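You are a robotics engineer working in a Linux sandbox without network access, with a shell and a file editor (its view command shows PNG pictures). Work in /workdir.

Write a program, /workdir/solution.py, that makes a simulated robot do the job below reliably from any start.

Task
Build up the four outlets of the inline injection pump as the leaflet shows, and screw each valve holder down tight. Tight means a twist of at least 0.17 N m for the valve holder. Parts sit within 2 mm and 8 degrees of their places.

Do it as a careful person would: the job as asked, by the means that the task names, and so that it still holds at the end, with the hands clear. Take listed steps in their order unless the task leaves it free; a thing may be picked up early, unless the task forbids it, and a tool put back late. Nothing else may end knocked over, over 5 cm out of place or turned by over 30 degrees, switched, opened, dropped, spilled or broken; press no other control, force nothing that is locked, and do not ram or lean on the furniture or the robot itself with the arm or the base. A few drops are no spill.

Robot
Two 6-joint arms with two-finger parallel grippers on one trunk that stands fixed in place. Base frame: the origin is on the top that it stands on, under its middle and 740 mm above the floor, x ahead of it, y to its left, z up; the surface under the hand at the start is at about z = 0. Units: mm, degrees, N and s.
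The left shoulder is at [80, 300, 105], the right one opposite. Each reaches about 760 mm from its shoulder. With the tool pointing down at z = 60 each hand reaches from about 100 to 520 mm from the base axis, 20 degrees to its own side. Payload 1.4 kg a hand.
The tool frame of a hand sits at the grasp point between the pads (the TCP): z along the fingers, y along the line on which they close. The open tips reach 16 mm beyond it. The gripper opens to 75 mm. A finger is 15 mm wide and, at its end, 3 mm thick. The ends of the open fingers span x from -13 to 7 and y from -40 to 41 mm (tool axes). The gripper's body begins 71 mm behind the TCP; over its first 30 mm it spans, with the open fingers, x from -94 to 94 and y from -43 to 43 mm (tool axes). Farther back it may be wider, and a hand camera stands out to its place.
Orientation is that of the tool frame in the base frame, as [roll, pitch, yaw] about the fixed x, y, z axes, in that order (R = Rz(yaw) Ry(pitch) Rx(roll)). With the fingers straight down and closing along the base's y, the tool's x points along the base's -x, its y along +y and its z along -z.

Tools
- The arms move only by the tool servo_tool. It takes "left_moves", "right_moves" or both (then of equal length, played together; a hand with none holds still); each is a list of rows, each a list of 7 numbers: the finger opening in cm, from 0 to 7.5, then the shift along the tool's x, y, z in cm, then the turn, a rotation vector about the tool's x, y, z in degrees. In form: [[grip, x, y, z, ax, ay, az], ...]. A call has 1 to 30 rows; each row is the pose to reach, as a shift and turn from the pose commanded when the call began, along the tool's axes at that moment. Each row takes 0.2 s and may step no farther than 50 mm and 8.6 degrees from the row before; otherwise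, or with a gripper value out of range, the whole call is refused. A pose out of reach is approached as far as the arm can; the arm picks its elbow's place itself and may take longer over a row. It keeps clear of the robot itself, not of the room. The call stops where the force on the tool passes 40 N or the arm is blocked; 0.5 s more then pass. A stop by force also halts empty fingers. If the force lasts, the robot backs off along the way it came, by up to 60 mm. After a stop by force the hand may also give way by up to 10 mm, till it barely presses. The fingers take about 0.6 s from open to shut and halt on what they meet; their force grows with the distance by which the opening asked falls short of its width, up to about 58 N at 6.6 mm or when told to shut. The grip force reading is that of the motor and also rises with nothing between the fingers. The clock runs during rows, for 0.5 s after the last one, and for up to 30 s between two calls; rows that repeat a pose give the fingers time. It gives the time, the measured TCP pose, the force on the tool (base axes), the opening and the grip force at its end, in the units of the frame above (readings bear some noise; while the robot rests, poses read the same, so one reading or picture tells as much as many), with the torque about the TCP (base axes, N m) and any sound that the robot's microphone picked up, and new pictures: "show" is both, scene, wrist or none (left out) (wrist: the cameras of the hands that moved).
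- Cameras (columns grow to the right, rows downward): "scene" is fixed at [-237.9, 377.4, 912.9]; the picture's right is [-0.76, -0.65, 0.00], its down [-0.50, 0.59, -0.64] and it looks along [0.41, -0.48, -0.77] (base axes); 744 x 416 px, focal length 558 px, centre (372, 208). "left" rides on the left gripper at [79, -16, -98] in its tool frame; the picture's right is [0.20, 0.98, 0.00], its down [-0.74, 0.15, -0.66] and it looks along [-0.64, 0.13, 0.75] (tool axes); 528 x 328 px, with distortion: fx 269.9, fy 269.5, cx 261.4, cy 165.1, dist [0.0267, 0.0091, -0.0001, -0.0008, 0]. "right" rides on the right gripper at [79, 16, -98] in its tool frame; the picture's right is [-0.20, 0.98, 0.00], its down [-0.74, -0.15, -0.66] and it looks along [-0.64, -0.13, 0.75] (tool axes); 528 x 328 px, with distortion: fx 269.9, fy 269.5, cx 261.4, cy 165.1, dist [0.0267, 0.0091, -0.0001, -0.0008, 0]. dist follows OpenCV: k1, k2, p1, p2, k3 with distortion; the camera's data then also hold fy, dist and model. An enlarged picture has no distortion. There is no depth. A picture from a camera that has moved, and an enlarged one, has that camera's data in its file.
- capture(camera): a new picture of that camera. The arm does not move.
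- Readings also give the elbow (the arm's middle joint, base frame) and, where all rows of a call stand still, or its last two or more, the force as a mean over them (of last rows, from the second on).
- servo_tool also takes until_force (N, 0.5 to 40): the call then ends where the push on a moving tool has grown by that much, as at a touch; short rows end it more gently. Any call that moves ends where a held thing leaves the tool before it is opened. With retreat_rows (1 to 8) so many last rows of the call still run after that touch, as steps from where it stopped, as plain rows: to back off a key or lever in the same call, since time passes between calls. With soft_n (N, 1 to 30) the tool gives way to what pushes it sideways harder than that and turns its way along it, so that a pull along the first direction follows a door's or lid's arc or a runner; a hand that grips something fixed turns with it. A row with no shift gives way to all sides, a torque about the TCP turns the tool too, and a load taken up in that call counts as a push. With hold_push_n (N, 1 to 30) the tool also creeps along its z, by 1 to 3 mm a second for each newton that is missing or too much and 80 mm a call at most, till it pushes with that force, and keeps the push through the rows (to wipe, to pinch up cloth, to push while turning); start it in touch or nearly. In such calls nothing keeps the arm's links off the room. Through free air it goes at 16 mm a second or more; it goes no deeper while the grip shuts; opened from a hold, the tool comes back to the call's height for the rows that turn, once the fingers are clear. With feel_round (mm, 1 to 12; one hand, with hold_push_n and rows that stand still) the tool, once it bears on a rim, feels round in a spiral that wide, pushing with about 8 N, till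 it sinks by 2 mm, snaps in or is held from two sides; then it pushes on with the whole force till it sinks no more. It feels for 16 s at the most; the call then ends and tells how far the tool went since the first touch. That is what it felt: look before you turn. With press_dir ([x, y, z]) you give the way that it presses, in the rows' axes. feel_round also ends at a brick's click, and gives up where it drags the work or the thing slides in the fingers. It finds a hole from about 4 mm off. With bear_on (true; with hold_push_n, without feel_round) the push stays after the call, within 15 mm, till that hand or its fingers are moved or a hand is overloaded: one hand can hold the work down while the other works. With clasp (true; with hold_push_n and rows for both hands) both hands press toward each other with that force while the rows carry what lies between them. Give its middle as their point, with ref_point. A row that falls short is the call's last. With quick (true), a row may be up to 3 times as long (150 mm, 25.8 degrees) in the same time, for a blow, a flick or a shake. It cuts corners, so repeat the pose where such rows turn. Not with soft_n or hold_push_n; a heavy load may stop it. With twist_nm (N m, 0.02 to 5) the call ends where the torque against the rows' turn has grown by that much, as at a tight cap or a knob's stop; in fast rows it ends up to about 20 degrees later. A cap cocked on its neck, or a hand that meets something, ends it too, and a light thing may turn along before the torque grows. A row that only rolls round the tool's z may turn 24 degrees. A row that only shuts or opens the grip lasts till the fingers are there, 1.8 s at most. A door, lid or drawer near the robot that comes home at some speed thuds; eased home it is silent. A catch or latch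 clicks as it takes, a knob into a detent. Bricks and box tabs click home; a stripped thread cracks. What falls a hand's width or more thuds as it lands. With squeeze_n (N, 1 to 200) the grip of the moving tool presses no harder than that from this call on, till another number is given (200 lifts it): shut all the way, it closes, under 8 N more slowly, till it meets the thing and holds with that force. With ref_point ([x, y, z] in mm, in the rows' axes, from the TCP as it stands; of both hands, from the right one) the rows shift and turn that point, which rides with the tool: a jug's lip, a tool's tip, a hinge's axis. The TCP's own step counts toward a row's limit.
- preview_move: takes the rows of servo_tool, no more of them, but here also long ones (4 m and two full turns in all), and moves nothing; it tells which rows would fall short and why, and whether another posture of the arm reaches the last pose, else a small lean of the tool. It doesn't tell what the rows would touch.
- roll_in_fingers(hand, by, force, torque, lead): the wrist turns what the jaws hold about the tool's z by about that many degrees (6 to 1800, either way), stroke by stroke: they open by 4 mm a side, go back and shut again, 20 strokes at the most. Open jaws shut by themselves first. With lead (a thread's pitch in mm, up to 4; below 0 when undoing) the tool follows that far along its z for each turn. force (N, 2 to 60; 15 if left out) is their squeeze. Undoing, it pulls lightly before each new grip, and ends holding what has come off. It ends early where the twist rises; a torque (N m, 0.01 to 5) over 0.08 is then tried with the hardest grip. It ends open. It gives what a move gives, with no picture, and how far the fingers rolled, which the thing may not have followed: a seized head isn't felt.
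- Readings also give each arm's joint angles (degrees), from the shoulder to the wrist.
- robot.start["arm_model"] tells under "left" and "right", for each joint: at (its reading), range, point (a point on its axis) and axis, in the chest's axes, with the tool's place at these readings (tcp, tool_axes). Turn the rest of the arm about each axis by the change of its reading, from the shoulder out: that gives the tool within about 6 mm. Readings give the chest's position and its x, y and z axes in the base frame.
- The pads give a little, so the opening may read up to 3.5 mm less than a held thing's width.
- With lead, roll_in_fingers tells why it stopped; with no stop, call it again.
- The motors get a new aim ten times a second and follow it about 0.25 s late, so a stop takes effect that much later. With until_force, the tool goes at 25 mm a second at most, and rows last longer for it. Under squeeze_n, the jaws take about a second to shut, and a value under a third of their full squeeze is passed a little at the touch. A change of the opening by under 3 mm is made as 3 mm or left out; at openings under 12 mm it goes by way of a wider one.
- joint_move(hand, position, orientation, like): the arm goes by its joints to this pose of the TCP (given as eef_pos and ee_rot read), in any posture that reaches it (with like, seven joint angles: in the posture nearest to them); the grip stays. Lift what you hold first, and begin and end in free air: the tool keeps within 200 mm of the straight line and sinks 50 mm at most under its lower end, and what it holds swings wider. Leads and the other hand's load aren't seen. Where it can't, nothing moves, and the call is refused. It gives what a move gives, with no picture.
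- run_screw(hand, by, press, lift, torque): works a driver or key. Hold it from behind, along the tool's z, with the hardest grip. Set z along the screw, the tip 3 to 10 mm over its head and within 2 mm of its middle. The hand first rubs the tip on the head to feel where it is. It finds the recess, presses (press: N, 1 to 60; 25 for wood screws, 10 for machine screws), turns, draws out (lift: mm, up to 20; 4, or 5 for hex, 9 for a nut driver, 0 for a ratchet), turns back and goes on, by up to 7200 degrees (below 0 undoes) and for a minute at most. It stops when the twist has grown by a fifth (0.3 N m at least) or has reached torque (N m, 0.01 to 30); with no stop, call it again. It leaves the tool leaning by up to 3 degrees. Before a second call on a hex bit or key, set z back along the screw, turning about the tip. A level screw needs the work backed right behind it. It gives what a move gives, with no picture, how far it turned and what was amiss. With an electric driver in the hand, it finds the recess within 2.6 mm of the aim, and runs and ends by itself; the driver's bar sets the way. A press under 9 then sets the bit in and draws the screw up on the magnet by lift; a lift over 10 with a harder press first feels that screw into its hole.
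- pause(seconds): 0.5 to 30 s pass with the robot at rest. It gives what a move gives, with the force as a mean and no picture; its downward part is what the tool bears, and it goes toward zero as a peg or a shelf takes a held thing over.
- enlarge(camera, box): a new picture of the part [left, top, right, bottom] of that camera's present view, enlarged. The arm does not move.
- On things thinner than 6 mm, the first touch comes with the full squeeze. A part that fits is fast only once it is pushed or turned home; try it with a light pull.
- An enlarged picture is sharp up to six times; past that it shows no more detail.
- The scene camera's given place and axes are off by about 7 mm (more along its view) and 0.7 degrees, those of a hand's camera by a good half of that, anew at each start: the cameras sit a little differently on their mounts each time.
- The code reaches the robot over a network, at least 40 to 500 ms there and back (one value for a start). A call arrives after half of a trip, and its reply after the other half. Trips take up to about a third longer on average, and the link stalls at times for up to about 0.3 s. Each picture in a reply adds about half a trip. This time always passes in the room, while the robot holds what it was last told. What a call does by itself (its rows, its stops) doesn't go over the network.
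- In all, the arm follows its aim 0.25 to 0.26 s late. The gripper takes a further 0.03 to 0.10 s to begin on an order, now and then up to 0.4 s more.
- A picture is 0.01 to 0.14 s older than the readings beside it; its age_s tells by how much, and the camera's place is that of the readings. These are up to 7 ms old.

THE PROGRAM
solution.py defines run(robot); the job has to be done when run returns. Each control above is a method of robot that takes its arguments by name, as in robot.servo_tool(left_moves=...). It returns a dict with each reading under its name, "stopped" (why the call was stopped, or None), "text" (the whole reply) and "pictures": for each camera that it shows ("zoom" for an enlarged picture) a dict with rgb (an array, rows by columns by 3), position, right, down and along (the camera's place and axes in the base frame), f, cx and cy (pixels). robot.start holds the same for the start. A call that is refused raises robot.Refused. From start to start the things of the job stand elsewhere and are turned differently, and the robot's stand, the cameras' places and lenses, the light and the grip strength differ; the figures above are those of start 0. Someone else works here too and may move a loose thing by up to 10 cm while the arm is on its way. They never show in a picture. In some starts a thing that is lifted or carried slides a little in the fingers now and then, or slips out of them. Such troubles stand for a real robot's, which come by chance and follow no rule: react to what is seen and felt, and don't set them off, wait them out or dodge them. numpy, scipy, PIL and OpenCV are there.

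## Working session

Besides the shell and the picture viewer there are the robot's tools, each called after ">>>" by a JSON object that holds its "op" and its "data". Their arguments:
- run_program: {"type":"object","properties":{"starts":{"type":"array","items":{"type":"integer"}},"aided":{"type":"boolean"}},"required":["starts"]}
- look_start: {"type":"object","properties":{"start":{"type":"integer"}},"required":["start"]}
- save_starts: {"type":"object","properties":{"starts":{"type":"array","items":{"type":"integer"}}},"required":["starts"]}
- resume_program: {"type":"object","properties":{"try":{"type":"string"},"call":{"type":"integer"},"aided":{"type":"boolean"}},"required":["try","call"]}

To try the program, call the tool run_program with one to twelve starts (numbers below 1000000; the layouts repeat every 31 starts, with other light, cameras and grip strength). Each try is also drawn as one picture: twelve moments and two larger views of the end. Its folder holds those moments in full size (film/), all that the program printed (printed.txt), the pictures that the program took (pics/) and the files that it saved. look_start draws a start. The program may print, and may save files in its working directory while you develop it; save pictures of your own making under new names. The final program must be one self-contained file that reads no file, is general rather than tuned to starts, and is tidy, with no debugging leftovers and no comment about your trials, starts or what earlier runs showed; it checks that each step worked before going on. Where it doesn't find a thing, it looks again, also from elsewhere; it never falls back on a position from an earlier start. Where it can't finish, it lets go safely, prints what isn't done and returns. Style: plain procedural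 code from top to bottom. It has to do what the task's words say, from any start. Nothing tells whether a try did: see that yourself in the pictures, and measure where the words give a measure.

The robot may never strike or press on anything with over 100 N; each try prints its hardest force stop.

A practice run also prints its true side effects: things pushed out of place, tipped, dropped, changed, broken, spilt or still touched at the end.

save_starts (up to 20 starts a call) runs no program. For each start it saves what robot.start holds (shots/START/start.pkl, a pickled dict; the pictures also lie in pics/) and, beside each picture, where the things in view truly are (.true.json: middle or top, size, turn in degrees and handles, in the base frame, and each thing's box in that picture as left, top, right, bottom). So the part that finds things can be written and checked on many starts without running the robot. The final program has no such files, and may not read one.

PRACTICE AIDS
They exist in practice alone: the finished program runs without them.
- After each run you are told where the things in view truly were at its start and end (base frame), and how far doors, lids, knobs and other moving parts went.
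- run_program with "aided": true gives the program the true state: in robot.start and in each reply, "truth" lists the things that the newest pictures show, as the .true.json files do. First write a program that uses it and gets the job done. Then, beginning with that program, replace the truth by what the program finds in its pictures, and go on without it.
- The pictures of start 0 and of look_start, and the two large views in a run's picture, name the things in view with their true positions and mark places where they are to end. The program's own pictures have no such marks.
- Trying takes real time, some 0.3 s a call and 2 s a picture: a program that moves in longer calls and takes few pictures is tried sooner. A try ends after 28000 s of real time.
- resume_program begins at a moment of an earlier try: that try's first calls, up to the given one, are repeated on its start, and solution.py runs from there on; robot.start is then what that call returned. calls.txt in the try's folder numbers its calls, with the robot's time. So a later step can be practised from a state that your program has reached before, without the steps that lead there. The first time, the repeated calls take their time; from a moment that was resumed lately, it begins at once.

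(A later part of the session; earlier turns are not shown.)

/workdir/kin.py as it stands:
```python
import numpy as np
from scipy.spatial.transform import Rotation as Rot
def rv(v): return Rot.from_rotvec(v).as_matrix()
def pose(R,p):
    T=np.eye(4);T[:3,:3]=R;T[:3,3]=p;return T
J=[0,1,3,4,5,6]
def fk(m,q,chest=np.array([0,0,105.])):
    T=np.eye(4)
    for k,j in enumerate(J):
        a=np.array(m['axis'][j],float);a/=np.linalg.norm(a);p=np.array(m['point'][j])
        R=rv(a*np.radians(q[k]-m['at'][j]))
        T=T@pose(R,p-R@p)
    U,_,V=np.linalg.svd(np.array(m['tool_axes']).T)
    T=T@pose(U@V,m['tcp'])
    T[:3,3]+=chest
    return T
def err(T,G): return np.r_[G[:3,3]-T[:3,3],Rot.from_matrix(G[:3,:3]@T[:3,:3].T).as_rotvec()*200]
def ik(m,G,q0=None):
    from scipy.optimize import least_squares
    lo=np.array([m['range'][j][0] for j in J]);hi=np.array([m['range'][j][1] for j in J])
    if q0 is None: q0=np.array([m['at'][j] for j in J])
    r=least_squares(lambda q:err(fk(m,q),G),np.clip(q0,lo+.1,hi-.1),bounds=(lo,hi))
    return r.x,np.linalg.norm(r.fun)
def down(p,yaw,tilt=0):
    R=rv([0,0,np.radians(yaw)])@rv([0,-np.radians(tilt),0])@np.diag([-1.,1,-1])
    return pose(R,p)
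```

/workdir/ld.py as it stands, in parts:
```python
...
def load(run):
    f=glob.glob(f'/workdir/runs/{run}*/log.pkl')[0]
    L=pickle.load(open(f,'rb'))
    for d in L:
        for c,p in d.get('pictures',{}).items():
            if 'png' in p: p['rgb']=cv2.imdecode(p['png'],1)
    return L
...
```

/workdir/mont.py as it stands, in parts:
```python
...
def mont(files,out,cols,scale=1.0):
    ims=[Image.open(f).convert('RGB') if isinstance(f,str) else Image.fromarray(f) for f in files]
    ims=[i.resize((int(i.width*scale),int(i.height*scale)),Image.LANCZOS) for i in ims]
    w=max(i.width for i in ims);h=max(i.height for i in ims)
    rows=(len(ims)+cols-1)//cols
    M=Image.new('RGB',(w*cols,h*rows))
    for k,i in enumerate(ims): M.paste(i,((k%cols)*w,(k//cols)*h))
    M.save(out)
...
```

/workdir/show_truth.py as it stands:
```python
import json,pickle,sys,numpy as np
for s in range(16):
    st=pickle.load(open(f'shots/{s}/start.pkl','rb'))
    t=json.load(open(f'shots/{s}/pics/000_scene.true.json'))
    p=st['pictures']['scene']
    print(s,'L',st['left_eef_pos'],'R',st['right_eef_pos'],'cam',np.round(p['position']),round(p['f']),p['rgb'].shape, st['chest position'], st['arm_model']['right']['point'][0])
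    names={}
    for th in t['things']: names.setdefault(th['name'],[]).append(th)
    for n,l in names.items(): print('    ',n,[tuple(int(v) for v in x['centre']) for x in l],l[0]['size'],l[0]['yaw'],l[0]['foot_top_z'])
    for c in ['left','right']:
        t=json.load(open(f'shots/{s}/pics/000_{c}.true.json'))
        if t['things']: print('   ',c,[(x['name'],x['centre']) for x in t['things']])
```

```bash
cd /workdir && cat meas.py && cat errm.py && cat ld.py mont.py
```

```text
import numpy as np, cv2
from scipy.spatial.transform import Rotation as Rot
from ld import *
def rv(v): return cv2.Rodrigues(np.asarray(v,float))[0]
def pose(R,p):
    T=np.eye(4);T[:3,:3]=R;T[:3,3]=p;return T
inv=np.linalg.inv
def xf(T,P): return P@T[:3,:3].T+T[:3,3]
def flat(x,y,yaw,z=0): return pose(rv([0,0,np.radians(yaw)]),[x,y,z])
def read(r,h='right'): return pose(Rot.from_euler('xyz',r[h+'_ee_rot'],degrees=True).as_matrix(),r[h+'_eef_pos'])
OFF={'zoom':0.5,'full':0.5}
def prep(p,sig=0.8):
    im=cv2.GaussianBlur(p['rgb'].astype('f4'),(0,0),sig)
    y=im.mean(2,keepdims=True);f=np.log(im+12);l=f.mean(2,keepdims=True)
    f=np.concatenate([np.sqrt(y+10)/5.5,(f[...,:1]-f[...,2:])*1.2,(f[...,1:2]-l)*2.5],2).astype('f4')
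    q=dict(p);q['gx']=cv2.Sobel(f,-1,1,0,ksize=3)/8;q['gy']=cv2.Sobel(f,-1,0,1,ksize=3)/8
    return q
def proj(p,X):
    x=X[:,:2]/np.maximum(X[:,2:],1)
    if 'dist' in p:
        k1,k2,p1,p2,k3=p['dist'];r2=np.minimum((x*x).sum(1),4);a,b=x.T
        x=np.c_[a*(1+k1*r2+k2*r2*r2)+2*p1*a*b+p2*(r2+2*a*a),b*(1+k1*r2+k2*r2*r2)+p1*(r2+2*b*b)+2*p2*a*b]
    return x*[p['f'],p.get('fy',p['f'])]+[p['cx'],p['cy']]-OFF['full' if 'dist' in p else 'zoom']
def samples(prims,eye):
    P=[];T=[];I=[]
    for i,q in enumerate(prims):
        if q[0]=='c':
            _,x,y,z,r,n=q;a=(np.arange(n)+.5)*2*np.pi/n;c,s=np.cos(a),np.sin(a)
            p=np.c_[x+r*c,y+r*s,z+0*a];t=np.c_[-s,c,0*a]
        elif q[0]=='l':
            _,A,B,n=q;A=np.array(A,float);B=np.array(B,float);p=A+np.outer((np.arange(n)+.5)/n,B-A);t=np.tile((B-A)/np.linalg.norm(B-A),(n,1))
        elif q[0]=='r':
            _,A,B,r,n=q;A=np.array(A,float);B=np.array(B,float);a=(B-A)/np.linalg.norm(B-A);d=eye-A;d=d-a*(a@d);L=np.linalg.norm(d);d/=L;c=min(.999,r/L)
            p0=A+np.outer((np.arange(n)+.5)/n,B-A);p=np.vstack([p0+r*(c*d+k*np.sqrt(1-c*c)*np.cross(a,d)) for k in(1,-1)]);t=np.repeat([a,-a],n,0)
        else:
            _,x,y,r,z0,z1,n=q;d=eye[:2]-[x,y];a=np.arctan2(d[1],d[0]);b=np.arccos(min(.999,r/np.hypot(*d)))
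            z=z0+(np.arange(n)+.5)/n*(z1-z0)
            p=np.vstack([np.c_[x+r*np.cos(a+k*b)+0*z,y+r*np.sin(a+k*b)+0*z,z] for k in(1,-1)]);t=np.repeat([[0,0,1.],[0,0,-1.]],n,0)
        P.append(p);T.append(t);I.append(np.full(len(p),i))
    return np.vstack(P),np.vstack(T),np.concatenate(I)
STEPS=np.r_[.3,.6,1,1.5,np.arange(2,12,1.),np.arange(12,40,3.),np.arange(40,200,8.)]
def visible(P,eye,solids):
    d=eye-P;L=np.linalg.norm(d,axis=1,keepdims=True);d=d/L
    X=P[:,None]+d[:,None]*STEPS[None,:,None];hit=np.zeros(X.shape[:2],bool)
    for q in solids:
        if q[0]=='c':
            _,x,y,r0,r1,z0,z1=q;r=np.hypot(X[...,0]-x,X[...,1]-y);hit|=(r<r1-.03)&(r>r0+.03)&(X[...,2]>z0+.03)&(X[...,2]<z1-.03)
        elif q[0]=='b': hit|=((X>np.array(q[1])+.03)&(X<np.array(q[2])-.03)).all(2)
        elif q[0]=='rb':
            lo=np.array(q[1])+q[3];hi=np.array(q[2])-q[3];hit|=np.linalg.norm(X-np.clip(X,lo,hi),axis=2)<q[3]-.03
        elif q[0]=='h':
            _,x,y,r1,z0=q;hit&=~((np.hypot(X[...,0]-x,X[...,1]-y)<r1+.03)&(X[...,2]>z0-.03))
    return ~hit.any(1)
def finger_mask(p,Xc,w,m=5):
    M=np.zeros(p['rgb'].shape[:2],'u1')
    for s in(1,-1):
        V=[[x,s*y,z] for z,xb,th in[(16+m,-6,3),(-5,-26,9),(-71,-95,32)] for x in(7+m,xb-m) for y in(w/2-m*.8,w/2+th+m)]
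        V=np.array(V,float);V[:,0]=np.maximum(V[:,0],-60)
        uv=proj({k:v for k,v in p.items()},xf(inv(Xc),V))
        cv2.fillConvexPoly(M,cv2.convexHull(np.clip(uv,-5000,5000).astype('i4')),1)
    uv=proj(p,xf(inv(Xc),np.array([[10,-60,-62.],[10,60,-62],[10,60,-90],[10,-60,-90]])))
    cv2.fillConvexPoly(M,cv2.convexHull(np.clip(uv,-5000,5000).astype('i4')),1)
    return M
def setup(p,TC,prims,solids):
    eye=TC[:3,3];P,T,I=samples(prims,eye);Ti=inv(TC);Pc=xf(Ti,P);uv=proj(p,Pc)
    H,W=p['rgb'].shape[:2]
    ok=(Pc[:,2]>20)&(uv[:,0]>4)&(uv[:,0]<W-5)&(uv[:,1]>4)&(uv[:,1]<H-5)
    if 'mask' in p: ok[ok]=p['mask'][uv[ok,1].astype(int),uv[ok,0].astype(int)]==0
    ok[ok]=visible(P[ok],eye,solids)
    k=np.flatnonzero(ok);t=proj(p,xf(Ti,P[k]+.1*T[k]))-uv[k];t/=np.linalg.norm(t,axis=1,keepdims=True)+1e-9
    return k,P[k],I[k],uv[k],np.c_[t[:,1],-t[:,0]]
def resp(p,uv,n):
    m=uv.astype('f4');g=cv2.remap(p['gx'],m,None,cv2.INTER_LINEAR)*n[:,None,:1]+cv2.remap(p['gy'],m,None,cv2.INTER_LINEAR)*n[:,None,1:]
    return np.linalg.norm(g,axis=2)
def search(p,uv,n,R):
    s=np.arange(-R-1,R+1.01,.5);t=np.c_[-n[:,1],n[:,0]]
    Q=uv[:,None]+n[:,None]*s[None,:,None]
    g=sum(resp(p,Q+k*t[:,None],n) for k in(-1.5,0,1.5))/3
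    pk=(g[:,1:-1]>=g[:,:-2])&(g[:,1:-1]>g[:,2:])
    sc=pk*np.sqrt(g[:,1:-1])*np.exp(-.5*(s[1:-1]/(.7*R))**2);j=sc.argmax(1)+1;i=np.arange(len(uv))
    a,b,c=g[i,j-1],g[i,j],g[i,j+1];d=s[j]+.25*(a-c)/np.minimum(a-2*b+c,-1e-9)
    return np.clip(d,-R-1,R+1),np.where(sc.max(1)>0,b*b/(b*b+.015**2),0)
def shift(p,uv,n,R,st=1):
    a=np.arange(-R,R+.1,st);D=np.stack(np.meshgrid(a,a),-1).reshape(-1,2)
    g=resp(p,uv[:,None]+D[None],n);s=(g/(g+.03)).mean(0);return D[s.argmax()]
def twist(x): return pose(rv(x[3:]),x[:3])
def fitcam(pics,TC,prims,solids,Rs=(6,4,3,2,1.5,1.5),coarse=0):
    if coarse:
        p=pics[0];k,P,I,uv,n=setup(p,TC,prims,solids);d=shift(p,uv,n,coarse)
        TC=TC@twist(np.r_[0,0,0,d[1]/p['f'],-d[0]/p['f'],0])
    for R in Rs:
        H=np.diag([1/25.]*3+[1/.05**2]*3)*.3;b=np.zeros(6);rr=[]
        for p in pics:
            k,P,I,uv,n=setup(p,TC,prims,solids)
            if len(k)<3: continue
            d,w=search(p,uv,n,R)
            Jm=np.stack([((proj(p,xf(inv(TC@twist(e*1e-4)),P))-uv)*n).sum(1)/1e-4 for e in np.eye(6)],1)
            w=w/(1+(d/(R/3))**2);H+=Jm.T@(Jm*w[:,None]);b+=Jm.T@(w*d);rr.append(np.abs(d))
        TC=TC@twist(np.linalg.solve(H,b))
    return TC,np.median(np.concatenate(rr)) if rr else 9,np.linalg.inv(H)
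def draw(p,TC,prims,solids,s=2):
    k,P,I,uv,n=setup(p,TC,prims,solids);im=cv2.resize(p['rgb'],None,fx=s,fy=s,interpolation=cv2.INTER_CUBIC)
    for u in (uv+.5)*s-.5: cv2.circle(im,(int(u[0]*16),int(u[1]*16)),16,(0,255,0),-1,cv2.LINE_AA,4)
    return im
def ortho(p,TC,z,x0,x1,y0,y1,res):
    X,Y=np.meshgrid(np.arange(x0,x1,res),np.arange(y1,y0,-res));uv=proj(p,xf(inv(TC),np.c_[X.ravel(),Y.ravel(),z+0*X.ravel()]))
    return cv2.remap(p['rgb'],uv.reshape(*X.shape,2).astype('f4'),None,cv2.INTER_CUBIC)
def stops(L):
    out=[]
    for d in L:
        if 'right_eef_pos' in d: out.append(dict(tag=d['tag'],d=d,pics=[],tool=read(d),q=np.array(d['right_joint angles'])[[0,1,3,4,5,6]],w=d['right_width']))
        for c,p in d['pictures'].items():
            if c=='right' or (c=='zoom' and p['rgb'].shape[1]==528):
                o=out[-1];o['cam']=camT(p);q=prep(p);q['mask']=finger_mask(q,inv(o['tool'])@o['cam'],o['w']);o['pics'].append(q)
    return out
def bundle(views,par,free,model,Rs=(3,2,1.5,1.5),verbose=True):
    for R in Rs:
        Hs=np.eye(len(free))*1.;bs=np.zeros(len(free));keep=[];res={}
        prims,solids=model(par);alt=[model({**par,f:par[f]+.01})[0] for f in free]
        for v in views:
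            A=[];B=[];D=[];W=[];TC=v['TC']
            for p in v['pics']:
                k,P,I,uv,n=setup(p,TC,prims,solids)
                if len(k)<3: continue
                d,w=search(p,uv,n,R)
                A.append(np.stack([((proj(p,xf(inv(TC@twist(e*1e-4)),P))-uv)*n).sum(1)/1e-4 for e in np.eye(6)],1))
                B.append(np.stack([((proj(p,xf(inv(TC),samples(a,TC[:3,3])[0][k]))-uv)*n).sum(1)/.01 for a in alt],1))
                D.append(d);W.append(w/(1+(d/(R/3))**2))
            A=np.vstack(A);B=np.vstack(B);D=np.concatenate(D);W=np.concatenate(W)[:,None]
            Hi=inv(A.T@(A*W)+np.diag([1/25.]*3+[1/.05**2]*3)*.3);C=A.T@(B*W);ba=A.T@(D*W[:,0])
            Hs+=B.T@(B*W)-C.T@Hi@C;bs+=B.T@(D*W[:,0])-C.T@Hi@ba;keep.append((Hi,C,ba));v['res']=np.median(np.abs(D));v['cov']=Hi
        x=np.linalg.solve(Hs,bs)
        for f,e in zip(free,x): par[f]+=e
        for v,(Hi,C,ba) in zip(views,keep): v['TC']=v['TC']@twist(Hi@(ba-C@x))
    if verbose: print(' '.join('%s=%.2f(%.2f)'%(f,par[f],s*.4) for f,s in zip(free,np.sqrt(np.diag(inv(Hs))))),'| res',np.round(np.mean([v['res'] for v in views]),3))
from meas import *
import kin
from scipy.optimize import least_squares
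m=pickle.load(open('shots/1/start.pkl','rb'))['arm_model']['right']
def axes(q):
    T=np.eye(4);A=[];P=[]
    for k,j in enumerate(kin.J):
        a=np.array(m['axis'][j],float);a/=np.linalg.norm(a);p=np.array(m['point'][j])
        A.append(T[:3,:3]@a);P.append(xf(T,p)+[0,0,105])
        R=rv(a*np.radians(q[k]-m['at'][j]));T=T@pose(R,p-R@p)
    return np.array(A),np.array(P)
def grav(q,tool):
    A,P=axes(q);g=np.array([0,0,-1.])
    ms=[(1,(P[1]+P[2])/2,1.3),(2,(P[2]+P[3])/2,1.0),(3,(P[3]+P[4])/2,.45),(4,P[5],.4),(5,xf(tool,np.array([-43,0,-90.])),.7)]
    return np.array([sum(np.cross(c-P[j],g*w)@A[j] for k,c,w in ms if k>=j) for j in range(6)])*9.81e-3
def pred(x,q,tool,cam):
    A,P=axes(q);d=np.radians(x[:6]+x[6:12]*grav(q,tool));T=np.eye(4)
    for a,p,e in zip(A,P,d): R=rv(a*e);T=T@pose(R,p-R@p)
    return pose(rv(np.radians(np.r_[x[18:20],0])),[0,0,x[20]])@T@cam@twist(np.r_[x[12:15],np.radians(x[15:18])])
def diff(A,B): D=inv(A)@B;return np.r_[D[:3,3],Rot.from_matrix(D[:3,:3]).as_rotvec()]
def fit(sets,sig,show=True):
    def res(x,raw=False):
        r=[]
        for i,(T0,V) in enumerate(sets):
            e=x[21+4*i:25+4*i];O=T0@flat(*e[:3],e[3]*(i>0))
            for q,tool,cam,TC,cov in V:
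                Pm=pred(x,q,tool,cam);d=diff(O@TC,Pm)
                if raw: X=inv(cam)@tool;a=O@TC@X;b=Pm@X;r.append(np.r_[a[:3,3]-b[:3,3],np.degrees(Rot.from_matrix(a[:3,:3]@b[:3,:3].T).as_rotvec())])
                else: r.append(np.linalg.solve(np.linalg.cholesky(cov*.3+np.diag([.3**2]*3+[np.radians(.1)**2]*3)),d))
        if raw: return np.array(r)
        return np.concatenate(r+[x[:21]/sig,x[21:]/np.array([.5,.5,.3,1]+[20,20,3,10]*(len(sets)-1))])
    s=least_squares(res,np.zeros(21+4*len(sets)),loss='soft_l1');r=res(s.x,True)
    if show: print('off',s.x[:6].round(2),'comp',s.x[6:12].round(2),'cam',s.x[12:18].round(2),'base',s.x[18:21].round(2),s.x[21:].round(2),'\n rms',r.std(0).round(2),'cost',round(s.cost,1))
    return s.x,r
if __name__=='__main__':
    par,V=pickle.load(open('tray_fit.pkl','rb'))
    print(np.round([np.linalg.norm(kin.fk(m,v[0])[:3,3]-v[1][:3,3]) for v in V],1))
    B=flat(360.3,-252,-87)
    x,r=fit([(B,V)],np.r_[[2]*6,[1e-3]*6,[4]*3,[.5]*3,[1e-3]*3])
    x,r=fit([(B,V)],np.r_[[2]*6,[1]*6,[4]*3,[.5]*3,[1e-3]*3])
    print(r.round(1)[:10])
    pickle.dump(x,open('/tmp/x.pkl','wb'))
import pickle,cv2,numpy as np,glob
def load(run):
    f=glob.glob(f'/workdir/runs/{run}*/log.pkl')[0]
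    L=pickle.load(open(f,'rb'))
    for d in L:
        for c,p in d.get('pictures',{}).items():
            if 'png' in p: p['rgb']=cv2.imdecode(p['png'],1)
    return L
def camT(p):
    T=np.eye(4);U,_,V=np.linalg.svd(np.c_[p['right'],p['down'],p['along']]);T[:3,:3]=U@V;T[:3,3]=p['position'];return T
def Kd(p): return np.array([[p['f'],0,p['cx']],[0,p.get('fy',p['f']),p['cy']],[0,0,1.]]),np.array(p.get('dist',np.zeros(5)),float)
import sys
from PIL import Image
def mont(files,out,cols,scale=1.0):
    ims=[Image.open(f).convert('RGB') if isinstance(f,str) else Image.fromarray(f) for f in files]
    ims=[i.resize((int(i.width*scale),int(i.height*scale)),Image.LANCZOS) for i in ims]
    w=max(i.width for i in ims);h=max(i.height for i in ims)
    rows=(len(ims)+cols-1)//cols
    M=Image.new('RGB',(w*cols,h*rows))
    for k,i in enumerate(ims): M.paste(i,((k%cols)*w,(k//cols)*h))
    M.save(out)
if __name__=='__main__':
    mont(sys.argv[4:],sys.argv[1],int(sys.argv[2]),float(sys.argv[3]))
```

```bash
cd /workdir && cat m2.py m3.py m8.py e4.py && ls runs/* && ls start0/pics pics | head -50
```

```text
from meas import *
from mont import mont
S=stops(load('006'))
B=flat(360.3,-252,-87)
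par=dict(ub=-78,uv=-22,uw=30,us=80,rb=11,rdot=4,zb=59,rwo=10.8,rwi=7.8,zw=22,rvf=11,zvf=15,rvb=7,zvb=27,rs=6,zs=30)
def model(p):
    pr=[];so=[]
    for v in(-67.5,-22.5,22.5,67.5):
        pr+=[('c',p['ub'],v,p['zb'],p['rb'],24),('c',p['ub'],v,p['zb'],p['rdot'],12),('c',p['uw'],v,p['zw'],p['rwo'],24),('c',p['uw'],v,p['zw'],p['rwi'],20),('c',p['uv'],v,p['zvf'],p['rvf'],20),('s',p['us'],v,p['rs'],14,29,5)]
        so+=[('c',p['ub'],v,-1,p['rb'],49,p['zb']),('c',p['uv'],v,-1,7,12,28)]
    return pr,so
V=[s for s in S if s['tag']=='tray']
for v,T in zip(V,pickle.load(open('/tmp/tc.pkl','rb'))): v['TC']=T
# offset between full and zoom
import meas
for v in V[:12:2]:
    z=v['pics'][1];f=v['pics'][0]
    X,Y=np.meshgrid(np.arange(528.),np.arange(328.));P=np.c_[((X+.5-z['cx'])/z['f']).ravel(),((Y+.5-z['cy'])/z['f']).ravel(),np.ones(X.size)]*100
    uv=proj(f,P).reshape(328,528,2).astype('f4');a=cv2.remap(f['rgb'].mean(2).astype('f4'),uv,None,cv2.INTER_CUBIC);b=cv2.GaussianBlur(z['rgb'].mean(2).astype('f4'),(0,0),2)
    W=cv2.findTransformECC(b,a,np.eye(2,3,dtype='f4'),cv2.MOTION_AFFINE)[1];print(z['f'],z['cx'],z['cy'],(W@[264,164,1]-[264,164]).round(2),W[0,0].round(4),W[1,1].round(4))
bundle(V,par,['ub','uv','us','rb','rdot','zb','rwo','rwi','rvf','zvf','rs'],model,Rs=(4,3,2,2))
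ims=[]
for z,k in[(12,4),(12,6),(20,2),(45,4)]:
    v=V[k];im=ortho(v['pics'][0],v['TC'],z,-120,120,-120,120,.3)
    for g in range(-120,121,20):
        c=int((g+120)/.3);cv2.line(im,(c,0),(c,799),(0,0,255),1);cv2.line(im,(0,800-c),(799,800-c),(0,0,255),1);cv2.putText(im,str(g),(c,12),0,.4,(255,255,0));cv2.putText(im,str(g),(0,800-c),0,.4,(255,255,0))
    ims.append(im)
mont(ims,'/tmp/m1.png',2,.9)
pickle.dump([v['TC'] for v in V],open('/tmp/tc2.pkl','wb'))
from meas import *
from mont import mont
S=stops(load('006'))
B=flat(360.3,-252,-87)
par=dict(ub=-78,uv=-22,uw=30,us=80,rb=11,rdot=4,zb=58.5,zbh=49,rwo=11,rwi=7.5,zw=22,rvf=11,zvf=15,rvb=7,zvb=27,rvp=3,rvt=2,zvt=34,rs=5.6,zs=30,
 u0=-100,u1=100,v1=95,zt=12,k0=-95,k1=-61,kv=90,kz=44,g0=16,g1=44,gv=4,gz=20,rsh=8)
def rect(x0,x1,y0,y1,z,n,m): return [('l',(x0,y0,z),(x1,y0,z),n),('l',(x1,y0,z),(x1,y1,z),m),('l',(x1,y1,z),(x0,y1,z),n),('l',(x0,y1,z),(x0,y0,z),m)]
def model(p):
    pr=rect(p['u0'],p['u1'],-p['v1'],p['v1'],p['zt'],50,50)+rect(p['k0'],p['k1'],-p['kv'],p['kv'],p['kz'],10,45)
    so=[('b',(p['k0'],-p['kv'],0),(p['k1'],p['kv'],p['kz']))]
    for v in(-67.5,-22.5,22.5,67.5):
        pr+=[('c',p['ub'],v,p['zb'],p['rb'],24),('c',p['ub'],v,p['zb'],p['rdot'],12),('c',p['ub'],v,p['zbh'],p['rb'],24),('s',p['ub'],v,p['rb'],51,57,3),
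          ('c',p['uw'],v,p['zw'],p['rwo'],24),('c',p['uw'],v,p['zw'],p['rwi'],20),('c',p['uv'],v,p['zvf'],p['rvf'],20),('c',p['uv'],v,p['zvb'],p['rvb'],20),('s',p['uv'],v,p['rvb'],16,26,4),('s',p['uv'],v,p['rvp'],29,32,2),('c',p['uv'],v,p['zvt'],p['rvt'],8),('s',p['us'],v,p['rs'],14,29,5)]
        pr+=rect(p['g0'],p['g1'],v-p['gv'],v+p['gv'],p['gz'],10,3)
        so+=[('c',p['ub'],v,-1,p['rb'],p['zbh'],p['zb']),('c',p['uv'],v,-1,p['rvb'],12,p['zvb']),('c',p['uv'],v,-1,p['rvp'],12,p['zvt']-1),('c',p['uw'],v,7.5,11,20,22),('c',p['us'],v,-1,6,12,31)]
    return pr,so
V=[s for s in S if s['tag']=='tray']
for v,T in zip(V,pickle.load(open('/tmp/tc2.pkl','rb'))): v['TC']=T
fr=[k for k in par if k not in('uw','zw','rsh')]
bundle(V,par,fr,model,Rs=(4,4,3,3))
bundle(V,par,fr,model,Rs=(3,2,2,1.5))
mont([draw(V[k]['pics'][1],V[k]['TC'],*model(par)) for k in (0,4,8,10)],'/tmp/m1.png',2)
W=[s for s in S if s['tag']=='small']
for v in W:
    E=B@V[4]['TC']@inv(V[4]['cam'])
    v['TC'],r,_=fitcam(v['pics'],inv(B)@E@v['cam'],*model(par),coarse=30,Rs=(8,6,6,4,4,3,3,2,2,1.5,1.5))
    t=B@v['TC']@inv(v['cam'])@v['tool']
    print(round(r,2),v['tool'][:3,3],(t[:3,3]-v['tool'][:3,3]).round(2),np.degrees(Rot.from_matrix(t[:3,:3]@v['tool'][:3,:3].T).as_rotvec()).round(2),v['q'])
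pickle.dump((par,[(v['q'],v['tool'],v['cam'],v['TC'],v['cov']) for v in V]),open('tray_fit.pkl','wb'))
from errm import *
from mont import mont
S=stops(load('006'));x,PB,TC=pickle.load(open('/tmp/pump.pkl','rb'))
V=[s for s in S if s['tag']=='pump']
for v,T in zip(V,TC): v['TC']=T
par=dict(ri=11.41,ro=16.5,zr=130.2,zt=130,hl=105,hw=24,rr=3,bu=120,bv=55,bz=14,b0=4,br=1,dy=-24.1,dz0=111,d1a=-76.3,d1b=-73.7,d4b=78.2,bx=85,by=44,bh=19,pz=106,pu=90,py=-27)
def model(p):
    pr=[]
    for k in(-1.5,-.5,.5,1.5): pr+=[('c',k*50,0,p['zt'],p['ri'],30),('c',k*50,0,p['zr'],p['ro'],30)]
    def rbox(u0,u1,v,z0,z1,r,n,m,k):
        o=[]
        for s in(1,-1): o+=[('r',(u0+r,s*(v-r),z1-r),(u1-r,s*(v-r),z1-r),r,n)]
        for u in(u0+r,u1-r):
            o+=[('r',(u,r-v,z1-r),(u,v-r,z1-r),r,m)]
            if k: o+=[('r',(u,s*(v-r),z0),(u,s*(v-r),z1-r),r,k) for s in(1,-1)]
        return o
    pr+=rbox(-p['hl'],p['hl'],p['hw'],70,130,p['rr'],50,10,12)
    pr+=rbox(-p['bu'],p['bu'],p['bv'],0,p['bz'],p['br'],50,20,0)
    pr+=[('r',(-115,1-p['bv'],p['b0']+1),(115,1-p['bv'],p['b0']+1),1,50)]
    for s in(1,-1): pr+=[('c',s*p['bx'],-p['by'],p['bh'],7,10),('l',(s*p['pu'],p['py'],72),(s*p['pu'],p['py'],103),8)]
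    pr+=[('l',(p[u],p['dy'],114),(p[u],p['dy'],118.5),3) for u in('d1a','d1b')]+[('l',(p['d4b'],p['dy'],116),(p['d4b'],p['dy'],121),3)]
    pr+=[('l',(u-3.3,p['dy'],p['dz0']),(u+3.3,p['dy'],p['dz0']),3) for u in(-75,-25)]
    so=[('rb',(-p['hl'],-p['hw'],20),(p['hl'],p['hw'],130),p['rr']),('rb',(-105,-33,0),(105,33,70),8),('rb',(-p['bu'],-p['bv'],p['b0']),(p['bu'],p['bv'],p['bz']),p['br']),('rb',(-148,-37,10),(-105,37,116),10),('b',(-89,p['py']+.1,66),(89,0,105)),('b',(100,-27,10),(142,27,69))]
    return pr,so
if __name__=='__main__':
  _,TV=pickle.load(open('tray_fit.pkl','rb'))
  H=[s for s in stops(load('003')) if s['tag']=='view'][5:]
  for v in H: v['TC']=fitcam(v['pics'][:1],inv(PB)@pred(x,v['q'],v['tool'],v['cam']),*model(par),Rs=(4,4,3,2))[0]
  V+=H
  fr=[k for k in par if k not in('zt','dy','br')]
  bundle(V,par,fr,model,Rs=(5,4,4),verbose=False)
  bundle(V,par,fr,model,Rs=(3,3,2,2,1.5))
  x,r=fit([(flat(360.3,-252,-87),TV),(PB,[(v['q'],v['tool'],v['cam'],v['TC'],v['cov']) for v in V])],np.r_[[2]*6,[1]*6,[4]*3,[.5]*3,[1e-3]*3])
  print(r[26:].std(0).round(2),np.abs(r[26:]).max(1).round(1))
  mont([draw(V[k]['pics'][0],V[k]['TC'],*model(par),s=2) for k in(0,4,31,32)],'/tmp/m1.png',2,.8)
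  pickle.dump((par,x,PB@flat(*x[25:29]),[(v['q'],v['tool'],v['cam'],v['TC'],v['cov']) for v in V]),open('pump_fit.pkl','wb'))
def enl(robot,cam,box,tag):
    r=robot.enlarge(camera=cam,box=[float(b) for b in box]);LOG.append(dict(tag=tag,pictures=r['pictures']));return r
def run(robot):
    st=robot.start
    S['cmd']=read(st);log('start',st)
    rng=np.random.default_rng(1)
    r=go(robot,down([330,-300,170],0,15),75)
    for k in range(26):
        p=[rng.uniform(310,420),rng.uniform(-290,-190),rng.uniform(90,170)]
        yaw=rng.uniform(-50,60);tilt=rng.uniform(0,12)+max(0,p[2]-110)/8
        G=down(p,yaw,tilt)@pose(rv([np.radians(rng.uniform(-10,10)),0,0]),[0,0,0])
        go(robot,G,75,'tray',show='wrist')
        if k%2==0: enl(robot,'right',[156,30,366,160],'z')
    G=down([370,-260,90],10,5);go(robot,G,75)
    for ax,d in [(1,2),(1,1),(1,1),(1,-1),(1,-1),(1,-1),(1,-1),(1,-2),(0,2),(0,1),(0,1),(0,-1),(0,-1),(0,-1),(0,-2),(2,2),(2,2),(2,-2),(2,-2)]:
        G=G.copy();G[ax,3]+=d
        go(robot,G,75,'small');enl(robot,'right',[156,30,366,160],'z')
    go(robot,down([330,-300,190],0,20),75)
    go(robot,down([290,-480,190],-20,20),75)
    for k in range(24):
        p=[rng.uniform(260,320),rng.uniform(-610,-470),rng.uniform(155,200)]
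        yaw=rng.uniform(-75,25);tilt=rng.uniform(8,18)+max(0,p[2]-160)/6
        G=down(p,yaw,0);a=np.arctan2(p[1]+300,p[0]-60)
        G[:3,:3]=rv(np.radians(tilt)*np.array([np.sin(a),-np.cos(a),0]))@G[:3,:3]
        go(robot,G,75,'pump',show='wrist')
        enl(robot,'right',[156,30,366,160],'z')
    go(robot,down([200,-520,190],-40,20),75)
    for p,yaw,tilt in [([150,-560,90],-30,0),([150,-540,70],-80,10),([170,-500,80],-10,5),([130,-560,75],-110,0)]:
        go(robot,down(p,yaw,tilt),75,'hold',show='wrist')
        enl(robot,'right',[156,30,366,160],'z')
    go(robot,down([200,-400,200],-20,25),75)
    for box in [[370,190,550,390],[380,210,460,280],[440,250,530,330],[370,240,450,330],[470,290,570,390],[290,140,440,260]]:
        r=enl(robot,'scene',box,'sz')
    dump()
runs/001_start0:
calls.txt
film
film.png
pics
printed.txt
solution.py
z0.png
z1.png
z10.png
z11.png
z12.png
z2.png
z3.png
z4.png
z5.png
z6.png
z7.png
z8.png
z9.png

runs/003_start1:
calls.txt
film
film.png
log.pkl
pics
printed.txt
solution.py

runs/004_start1:
calls.txt
film
film.png
log.pkl
pics
printed.txt
solution.py

runs/005_start1:
calls.txt
film
film.png
log.pkl
pics
printed.txt
solution.py

runs/006_start1:
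calls.txt
film
film.png
log.pkl
pics
printed.txt
solution.py
pics:

start0/pics:
000_left.json
000_left.png
000_right.json
000_right.png
000_scene.json
000_scene.png
```

View /workdir/start0/pics/000_scene.png

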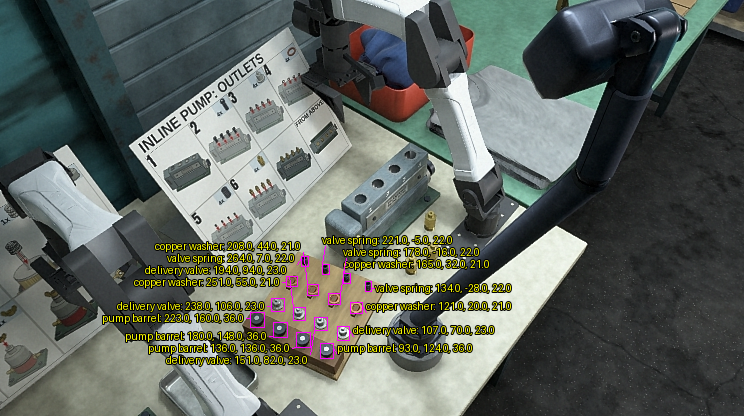

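```bash
cd /workdir && ls runs/001_start0/pics runs/004_start1/pics | head -80; python3 -c "
from mont import mont
mont(['runs/001_start0/z%d.png'%i for i in range(13)],'/tmp/m1.png',3,.8)"
```

```text
runs/001_start0/pics:
000_left.json
000_left.png
000_right.json
000_right.png
000_scene.json
000_scene.png
001_zoom.json
001_zoom.png
002_zoom.json
002_zoom.png
003_zoom.json
003_zoom.png
004_zoom.json
004_zoom.png
005_zoom.json
005_zoom.png
006_zoom.json
006_zoom.png
007_zoom.json
007_zoom.png
008_zoom.json
008_zoom.png
009_zoom.json
009_zoom.png
010_zoom.json
010_zoom.png
011_zoom.json
011_zoom.png
012_zoom.json
012_zoom.png
013_zoom.json
013_zoom.png

runs/004_start1/pics:
000_left.json
000_left.png
000_right.json
000_right.png
000_scene.json
000_scene.png
003_right.json
003_right.png
005_zoom.json
005_zoom.png
008_right.json
008_right.png
010_zoom.json
010_zoom.png
013_right.json
013_right.png
015_zoom.json
015_zoom.png
018_right.json
018_right.png
020_zoom.json
020_zoom.png
023_right.json
023_right.png
025_zoom.json
025_zoom.png
026_right.json
026_right.png
027_zoom.json
027_zoom.png
028_right.json
028_right.png
029_zoom.json
029_zoom.png
030_right.json
030_right.png
032_zoom.json
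032_zoom.png
034_right.json
034_right.png
036_zoom.json
036_zoom.png
037_right.json
037_right.png
038_zoom.json
```

View /tmp/m1.png

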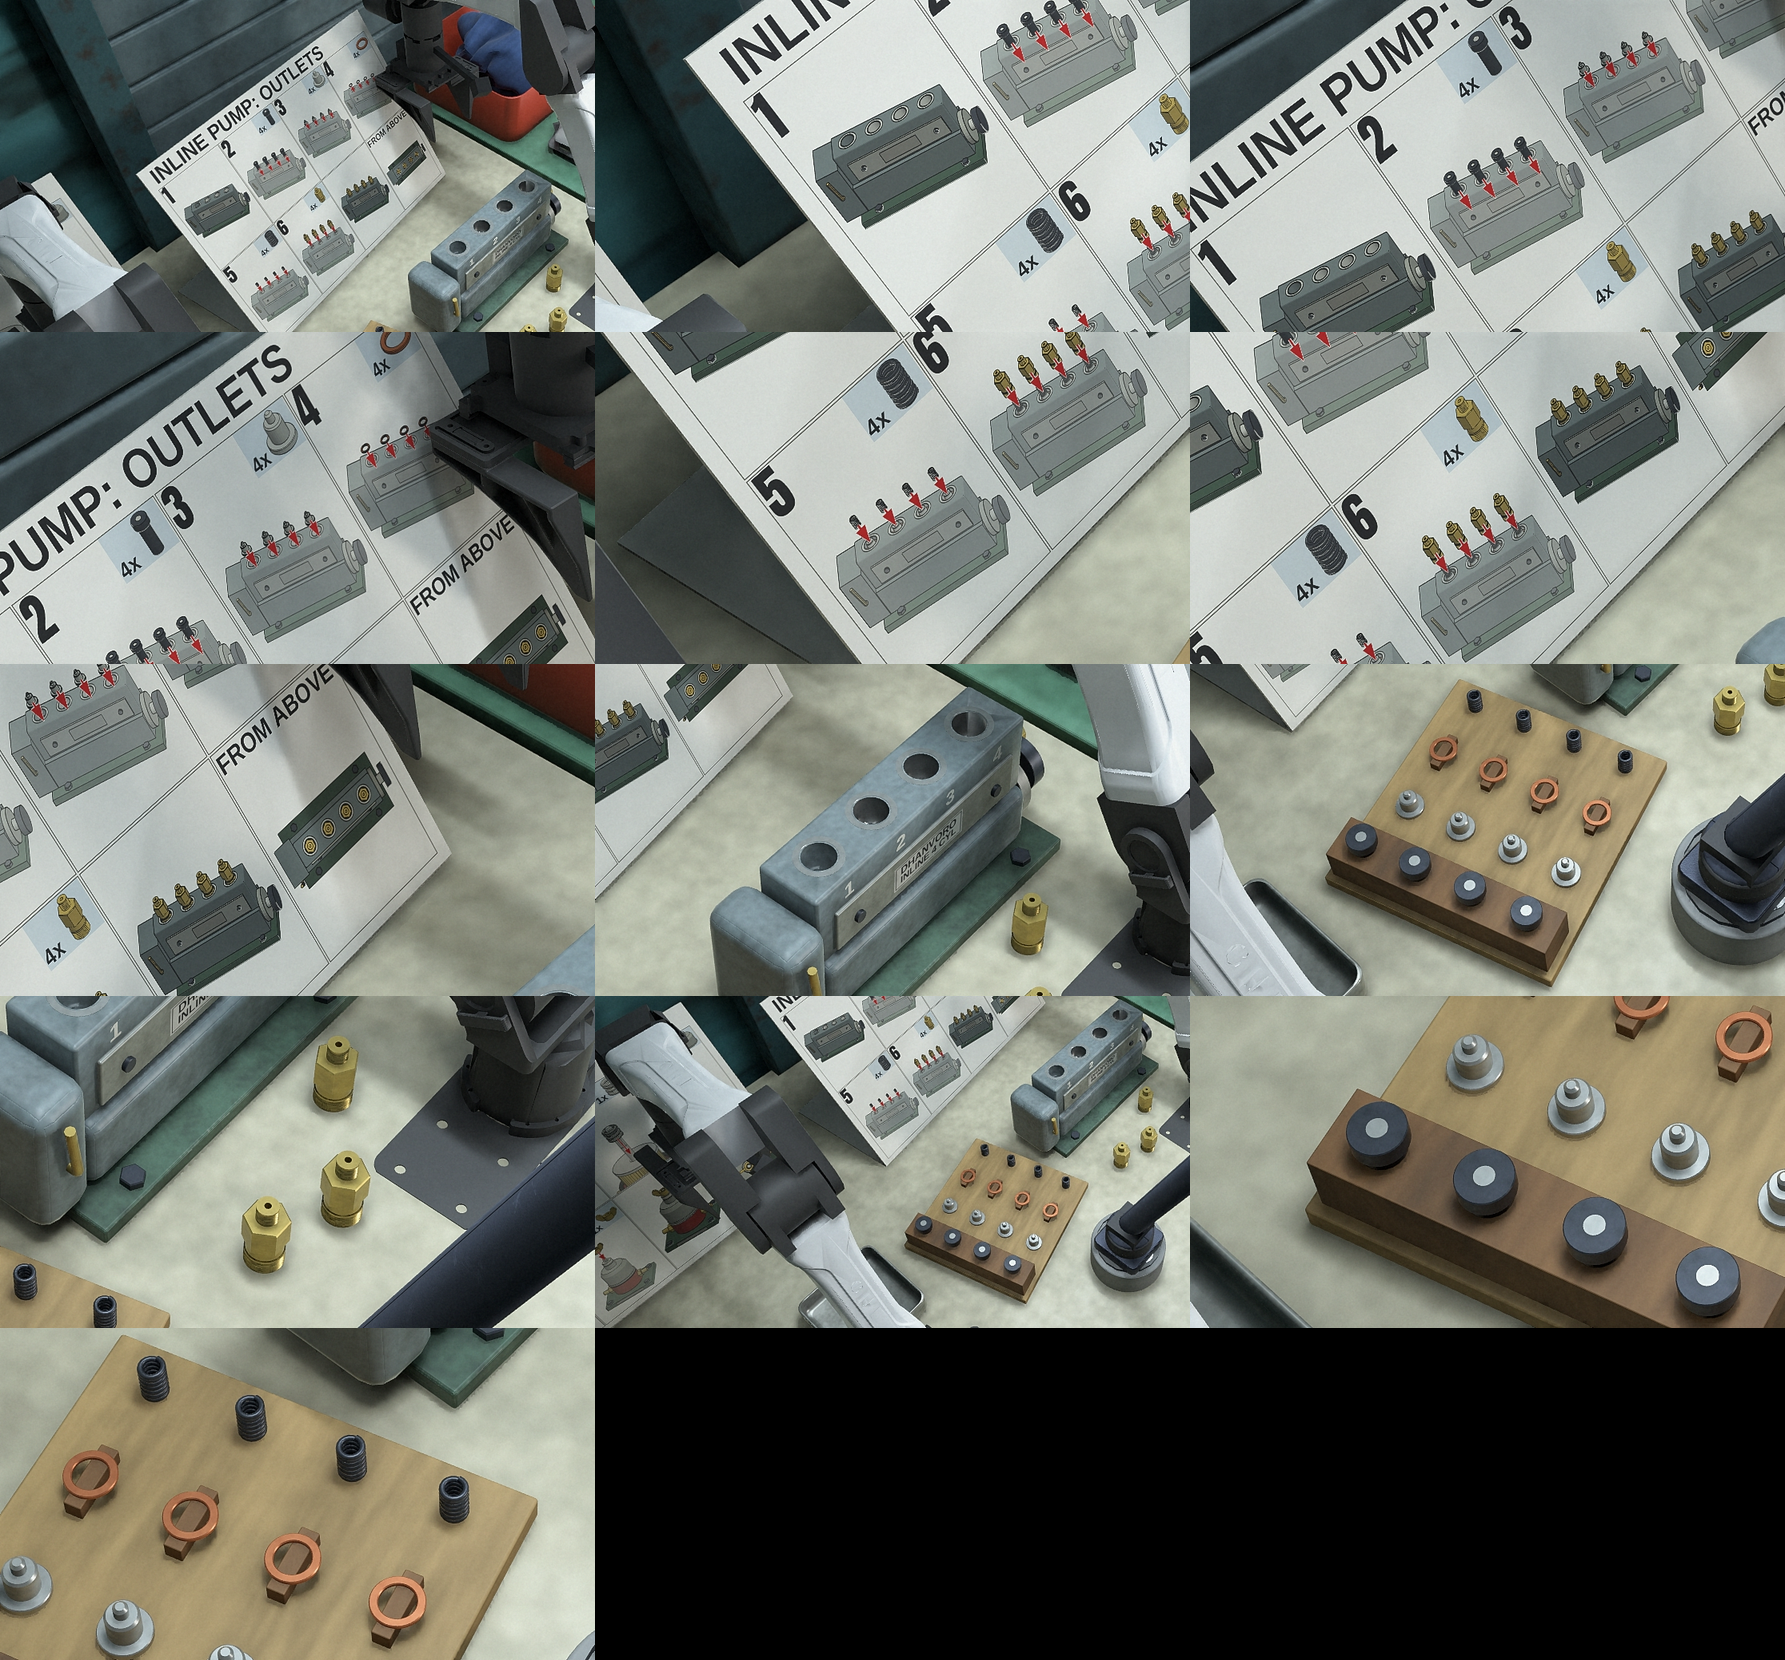

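```bash
cd /workdir && cat e3.py && python3 -c "
from ld import *
from mont import mont
L=load('005')
ims=[]
for d in L:
    print(d['tag'],d.get('right_width'),[(c,round(p['f']),round(p['cx']),round(p['cy'])) for c,p in d['pictures'].items()])
    if d['tag'] in('fing','fz'):
        ims+=[p['rgb'] for p in d['pictures'].values()]
mont(ims[:12],'/tmp/m1.png',3,1)
" | head -40; python3 show_truth.py 2>/dev/null | head -5; cat shots/1/pics/000_scene.true.json | head -c 1500
```

```text
def jm(robot,G,tag='jm'):
    r=robot.joint_move(hand='right',position=list(G[:3,3]),orientation=list(Rot.from_matrix(G[:3,:3]).as_euler('xyz',degrees=True)))
    S['cmd']=G.copy();log(tag,r);return r
def enl(robot,cam,box,tag):
    r=robot.enlarge(camera=cam,box=[float(b) for b in box]);LOG.append(dict(tag=tag,pictures=r['pictures'],truth=r.get('truth')));return r
def run(robot):
    st=robot.start
    S['cmd']=read(st);log('start',st)
    sc=st['pictures']['scene']
    r=go(robot,down([300,-400,230],-20,30),75)
    z=np.array(sc['right']);a=np.array([330,-560,300])-np.array(sc['position']);a/=np.linalg.norm(a);z=z-a*(a@z);z/=np.linalg.norm(z)
    for k,y in enumerate([a,np.cross(z,a)]):
        x=np.cross(y,z)
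        if x[2]>0 and k==0: x=-x;y=-y
        if k==1 and x@a>0: x=-x;y=-y
        G=pose(np.c_[x,y,z],[330,-560,300])
        try: jm(robot,G)
        except robot.Refused as e: print(e);continue
        for w in (75,22):
            r=go(robot,G,w,'gp',hold=4)
            d=np.array([330,-560,300])-z*70-sc['position'];u=372+sc['f']*(d@sc['right'])/(d@sc['along']);v=208+sc['f']*(d@sc['down'])/(d@sc['along'])
            enl(robot,'scene',[u-130,v-73,u+130,v+73],'grip')
        enl(robot,'scene',[u-5,v-35,u+119,v+35],'grip')
    jm(robot,down([300,-400,230],-20,30))
    G=down([120,-660,60],-100,0)
    go(robot,down([120,-600,200],-80,20),75)
    G=down([90,-620,70],-90,-5)
    go(robot,G,75)
    for w in [75,60,45,30,20,10,0]:
        r=go(robot,G,w,'fing',hold=4,show='wrist');show('f',r)
        enl(robot,'right',[160,90,370,220],'fz')
    go(robot,down([120,-600,200],-80,20),75)
    r=go(robot,down([200,-400,200],-20,25),75)
    for box in [[380,210,460,280],[340,270,440,380],[470,290,570,390],[560,130,660,230],[600,200,744,380],[230,140,290,200]]:
        r=enl(robot,'scene',box,'sz')
    seen={}
    for d in LOG:
        for t in d.get('truth') or []: seen[t['name']]=t
    for t in seen.values(): print(t)
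    dump()
start 75.0 [('scene', 572, 372, 208), ('right', 270, 261, 165), ('left', 270, 261, 165)]
 75.0 []
jm 75.0 []
gp 75.0 []
grip None [('zoom', 1628, 127, 305)]
gp 22.0 []
grip None [('zoom', 1628, 127, 305)]
grip None [('zoom', 3396, -478, 410)]
jm 22.0 []
 74.8 []
 74.8 []
fing 74.8 [('right', 270, 261, 165)]
fz None [('zoom', 682, 255, 190)]
fing 59.6 [('right', 270, 261, 165)]
fz None [('zoom', 682, 255, 190)]
fing 44.7 [('right', 270, 261, 165)]
fz None [('zoom', 682, 255, 190)]
fing 29.7 [('right', 270, 261, 165)]
fz None [('zoom', 682, 255, 190)]
fing 19.8 [('right', 270, 261, 165)]
fz None [('zoom', 682, 255, 190)]
fing 9.5 [('right', 270, 261, 165)]
fz None [('zoom', 682, 255, 190)]
fing 0.0 [('right', 270, 261, 165)]
fz None [('zoom', 682, 255, 190)]
 75.0 []
 75.0 []
sz None [('zoom', 3396, 87, -12)]
sz None [('zoom', 2161, 304, -234)]
sz None [('zoom', 2377, -244, -341)]
sz None [('zoom', 2377, -618, 324)]
sz None [('zoom', 1321, -116, 18)]
sz None [('zoom', 3962, 1148, 472)]
0 L [398.6, 297.2, 130.9] R [400.1, -297.8, 130.4] cam [-238.  377.  913.] 558 (416, 744, 3) [0.1, 0.0, 105.1] [60.0, -300.0, -40.9]
     pump barrel [(93, 124, 36), (136, 136, 36), (180, 148, 36), (223, 160, 36)] [22.0, 22.0, 47.0] -75.0 [12.0, 59.0]
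     delivery valve [(107, 70, 23), (151, 82, 23), (194, 94, 23), (238, 106, 23)] [22.0, 22.0, 22.0] -75.0 [12.0, 34.0]
     copper washer [(121, 20, 21), (165, 32, 21), (208, 44, 21), (251, 55, 21)] [22.0, 21.0, 2.0] -75.0 [20.0, 22.0]
     valve spring [(134, -28, 22), (178, -16, 22), (221, -5, 22), (264, 7, 22)] [12.0, 12.0, 19.0] -75.0 [12.0, 31.0]
{"time_s": 0.0, "things": [{"name": "pump barrel", "centre": [289.0, -177.0, 36.0], "size": [22.0, 22.0, 47.0], "yaw": -87.0, "tilt": 0, "foot_top_z": [12.0, 59.0], "box": [306, 178, 314, 191]}, {"name": "delivery valve", "centre": [292.0, -233.0, 23.0], "size": [22.0, 22.0, 22.0], "yaw": -87.0, "tilt": 0, "foot_top_z": [12.0, 34.0], "box": [325, 203, 337, 215]}, {"name": "copper washer", "centre": [294.0, -285.0, 21.0], "size": [22.0, 21.0, 2.0], "yaw": -87.0, "tilt": 0, "foot_top_z": [20.0, 22.0], "box": [346, 216, 357, 225]}, {"name": "valve spring", "centre": [297.0, -335.0, 22.0], "size": [12.0, 12.0, 19.0], "yaw": -87.0, "tilt": 0, "foot_top_z": [12.0, 31.0], "box": [369, 227, 375, 238]}, {"name": "pump barrel", "centre": [334.0, -175.0, 36.0], "size": [22.0, 22.0, 47.0], "yaw": -87.0, "tilt": 0, "foot_top_z": [12.0, 59.0], "box": [318, 166, 329, 178]}, {"name": "delivery valve", "centre": [337.0, -231.0, 23.0], "size": [22.0, 22.0, 22.0], "yaw": -87.0, "tilt": 0, "foot_top_z": [12.0, 34.0], "box": [340, 190, 351, 202]}, {"name": "copper washer", "centre": [339.0, -283.0, 21.0], "size": [22.0, 21.0, 2.0], "yaw": -87.0, "tilt": 0, "foot_top_z": [20.0, 22.0], "box": [360, 203, 371, 211]}, {"name": "valve spring", "centre": [342.0, -333.0, 22.0], "size": [12.0, 12.0, 19.0], "yaw": -87.0, "tilt": 0, "foot_top_z": [12.0, 31.0], "box": [383, 214, 389, 224]}, {"name": "pump barrel", "centre": [379.0, -173.0, 36.0], "size":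 [22.0, 22.0, 47.0], "yaw": -87.0, "tilt": 0, "foot_top
```

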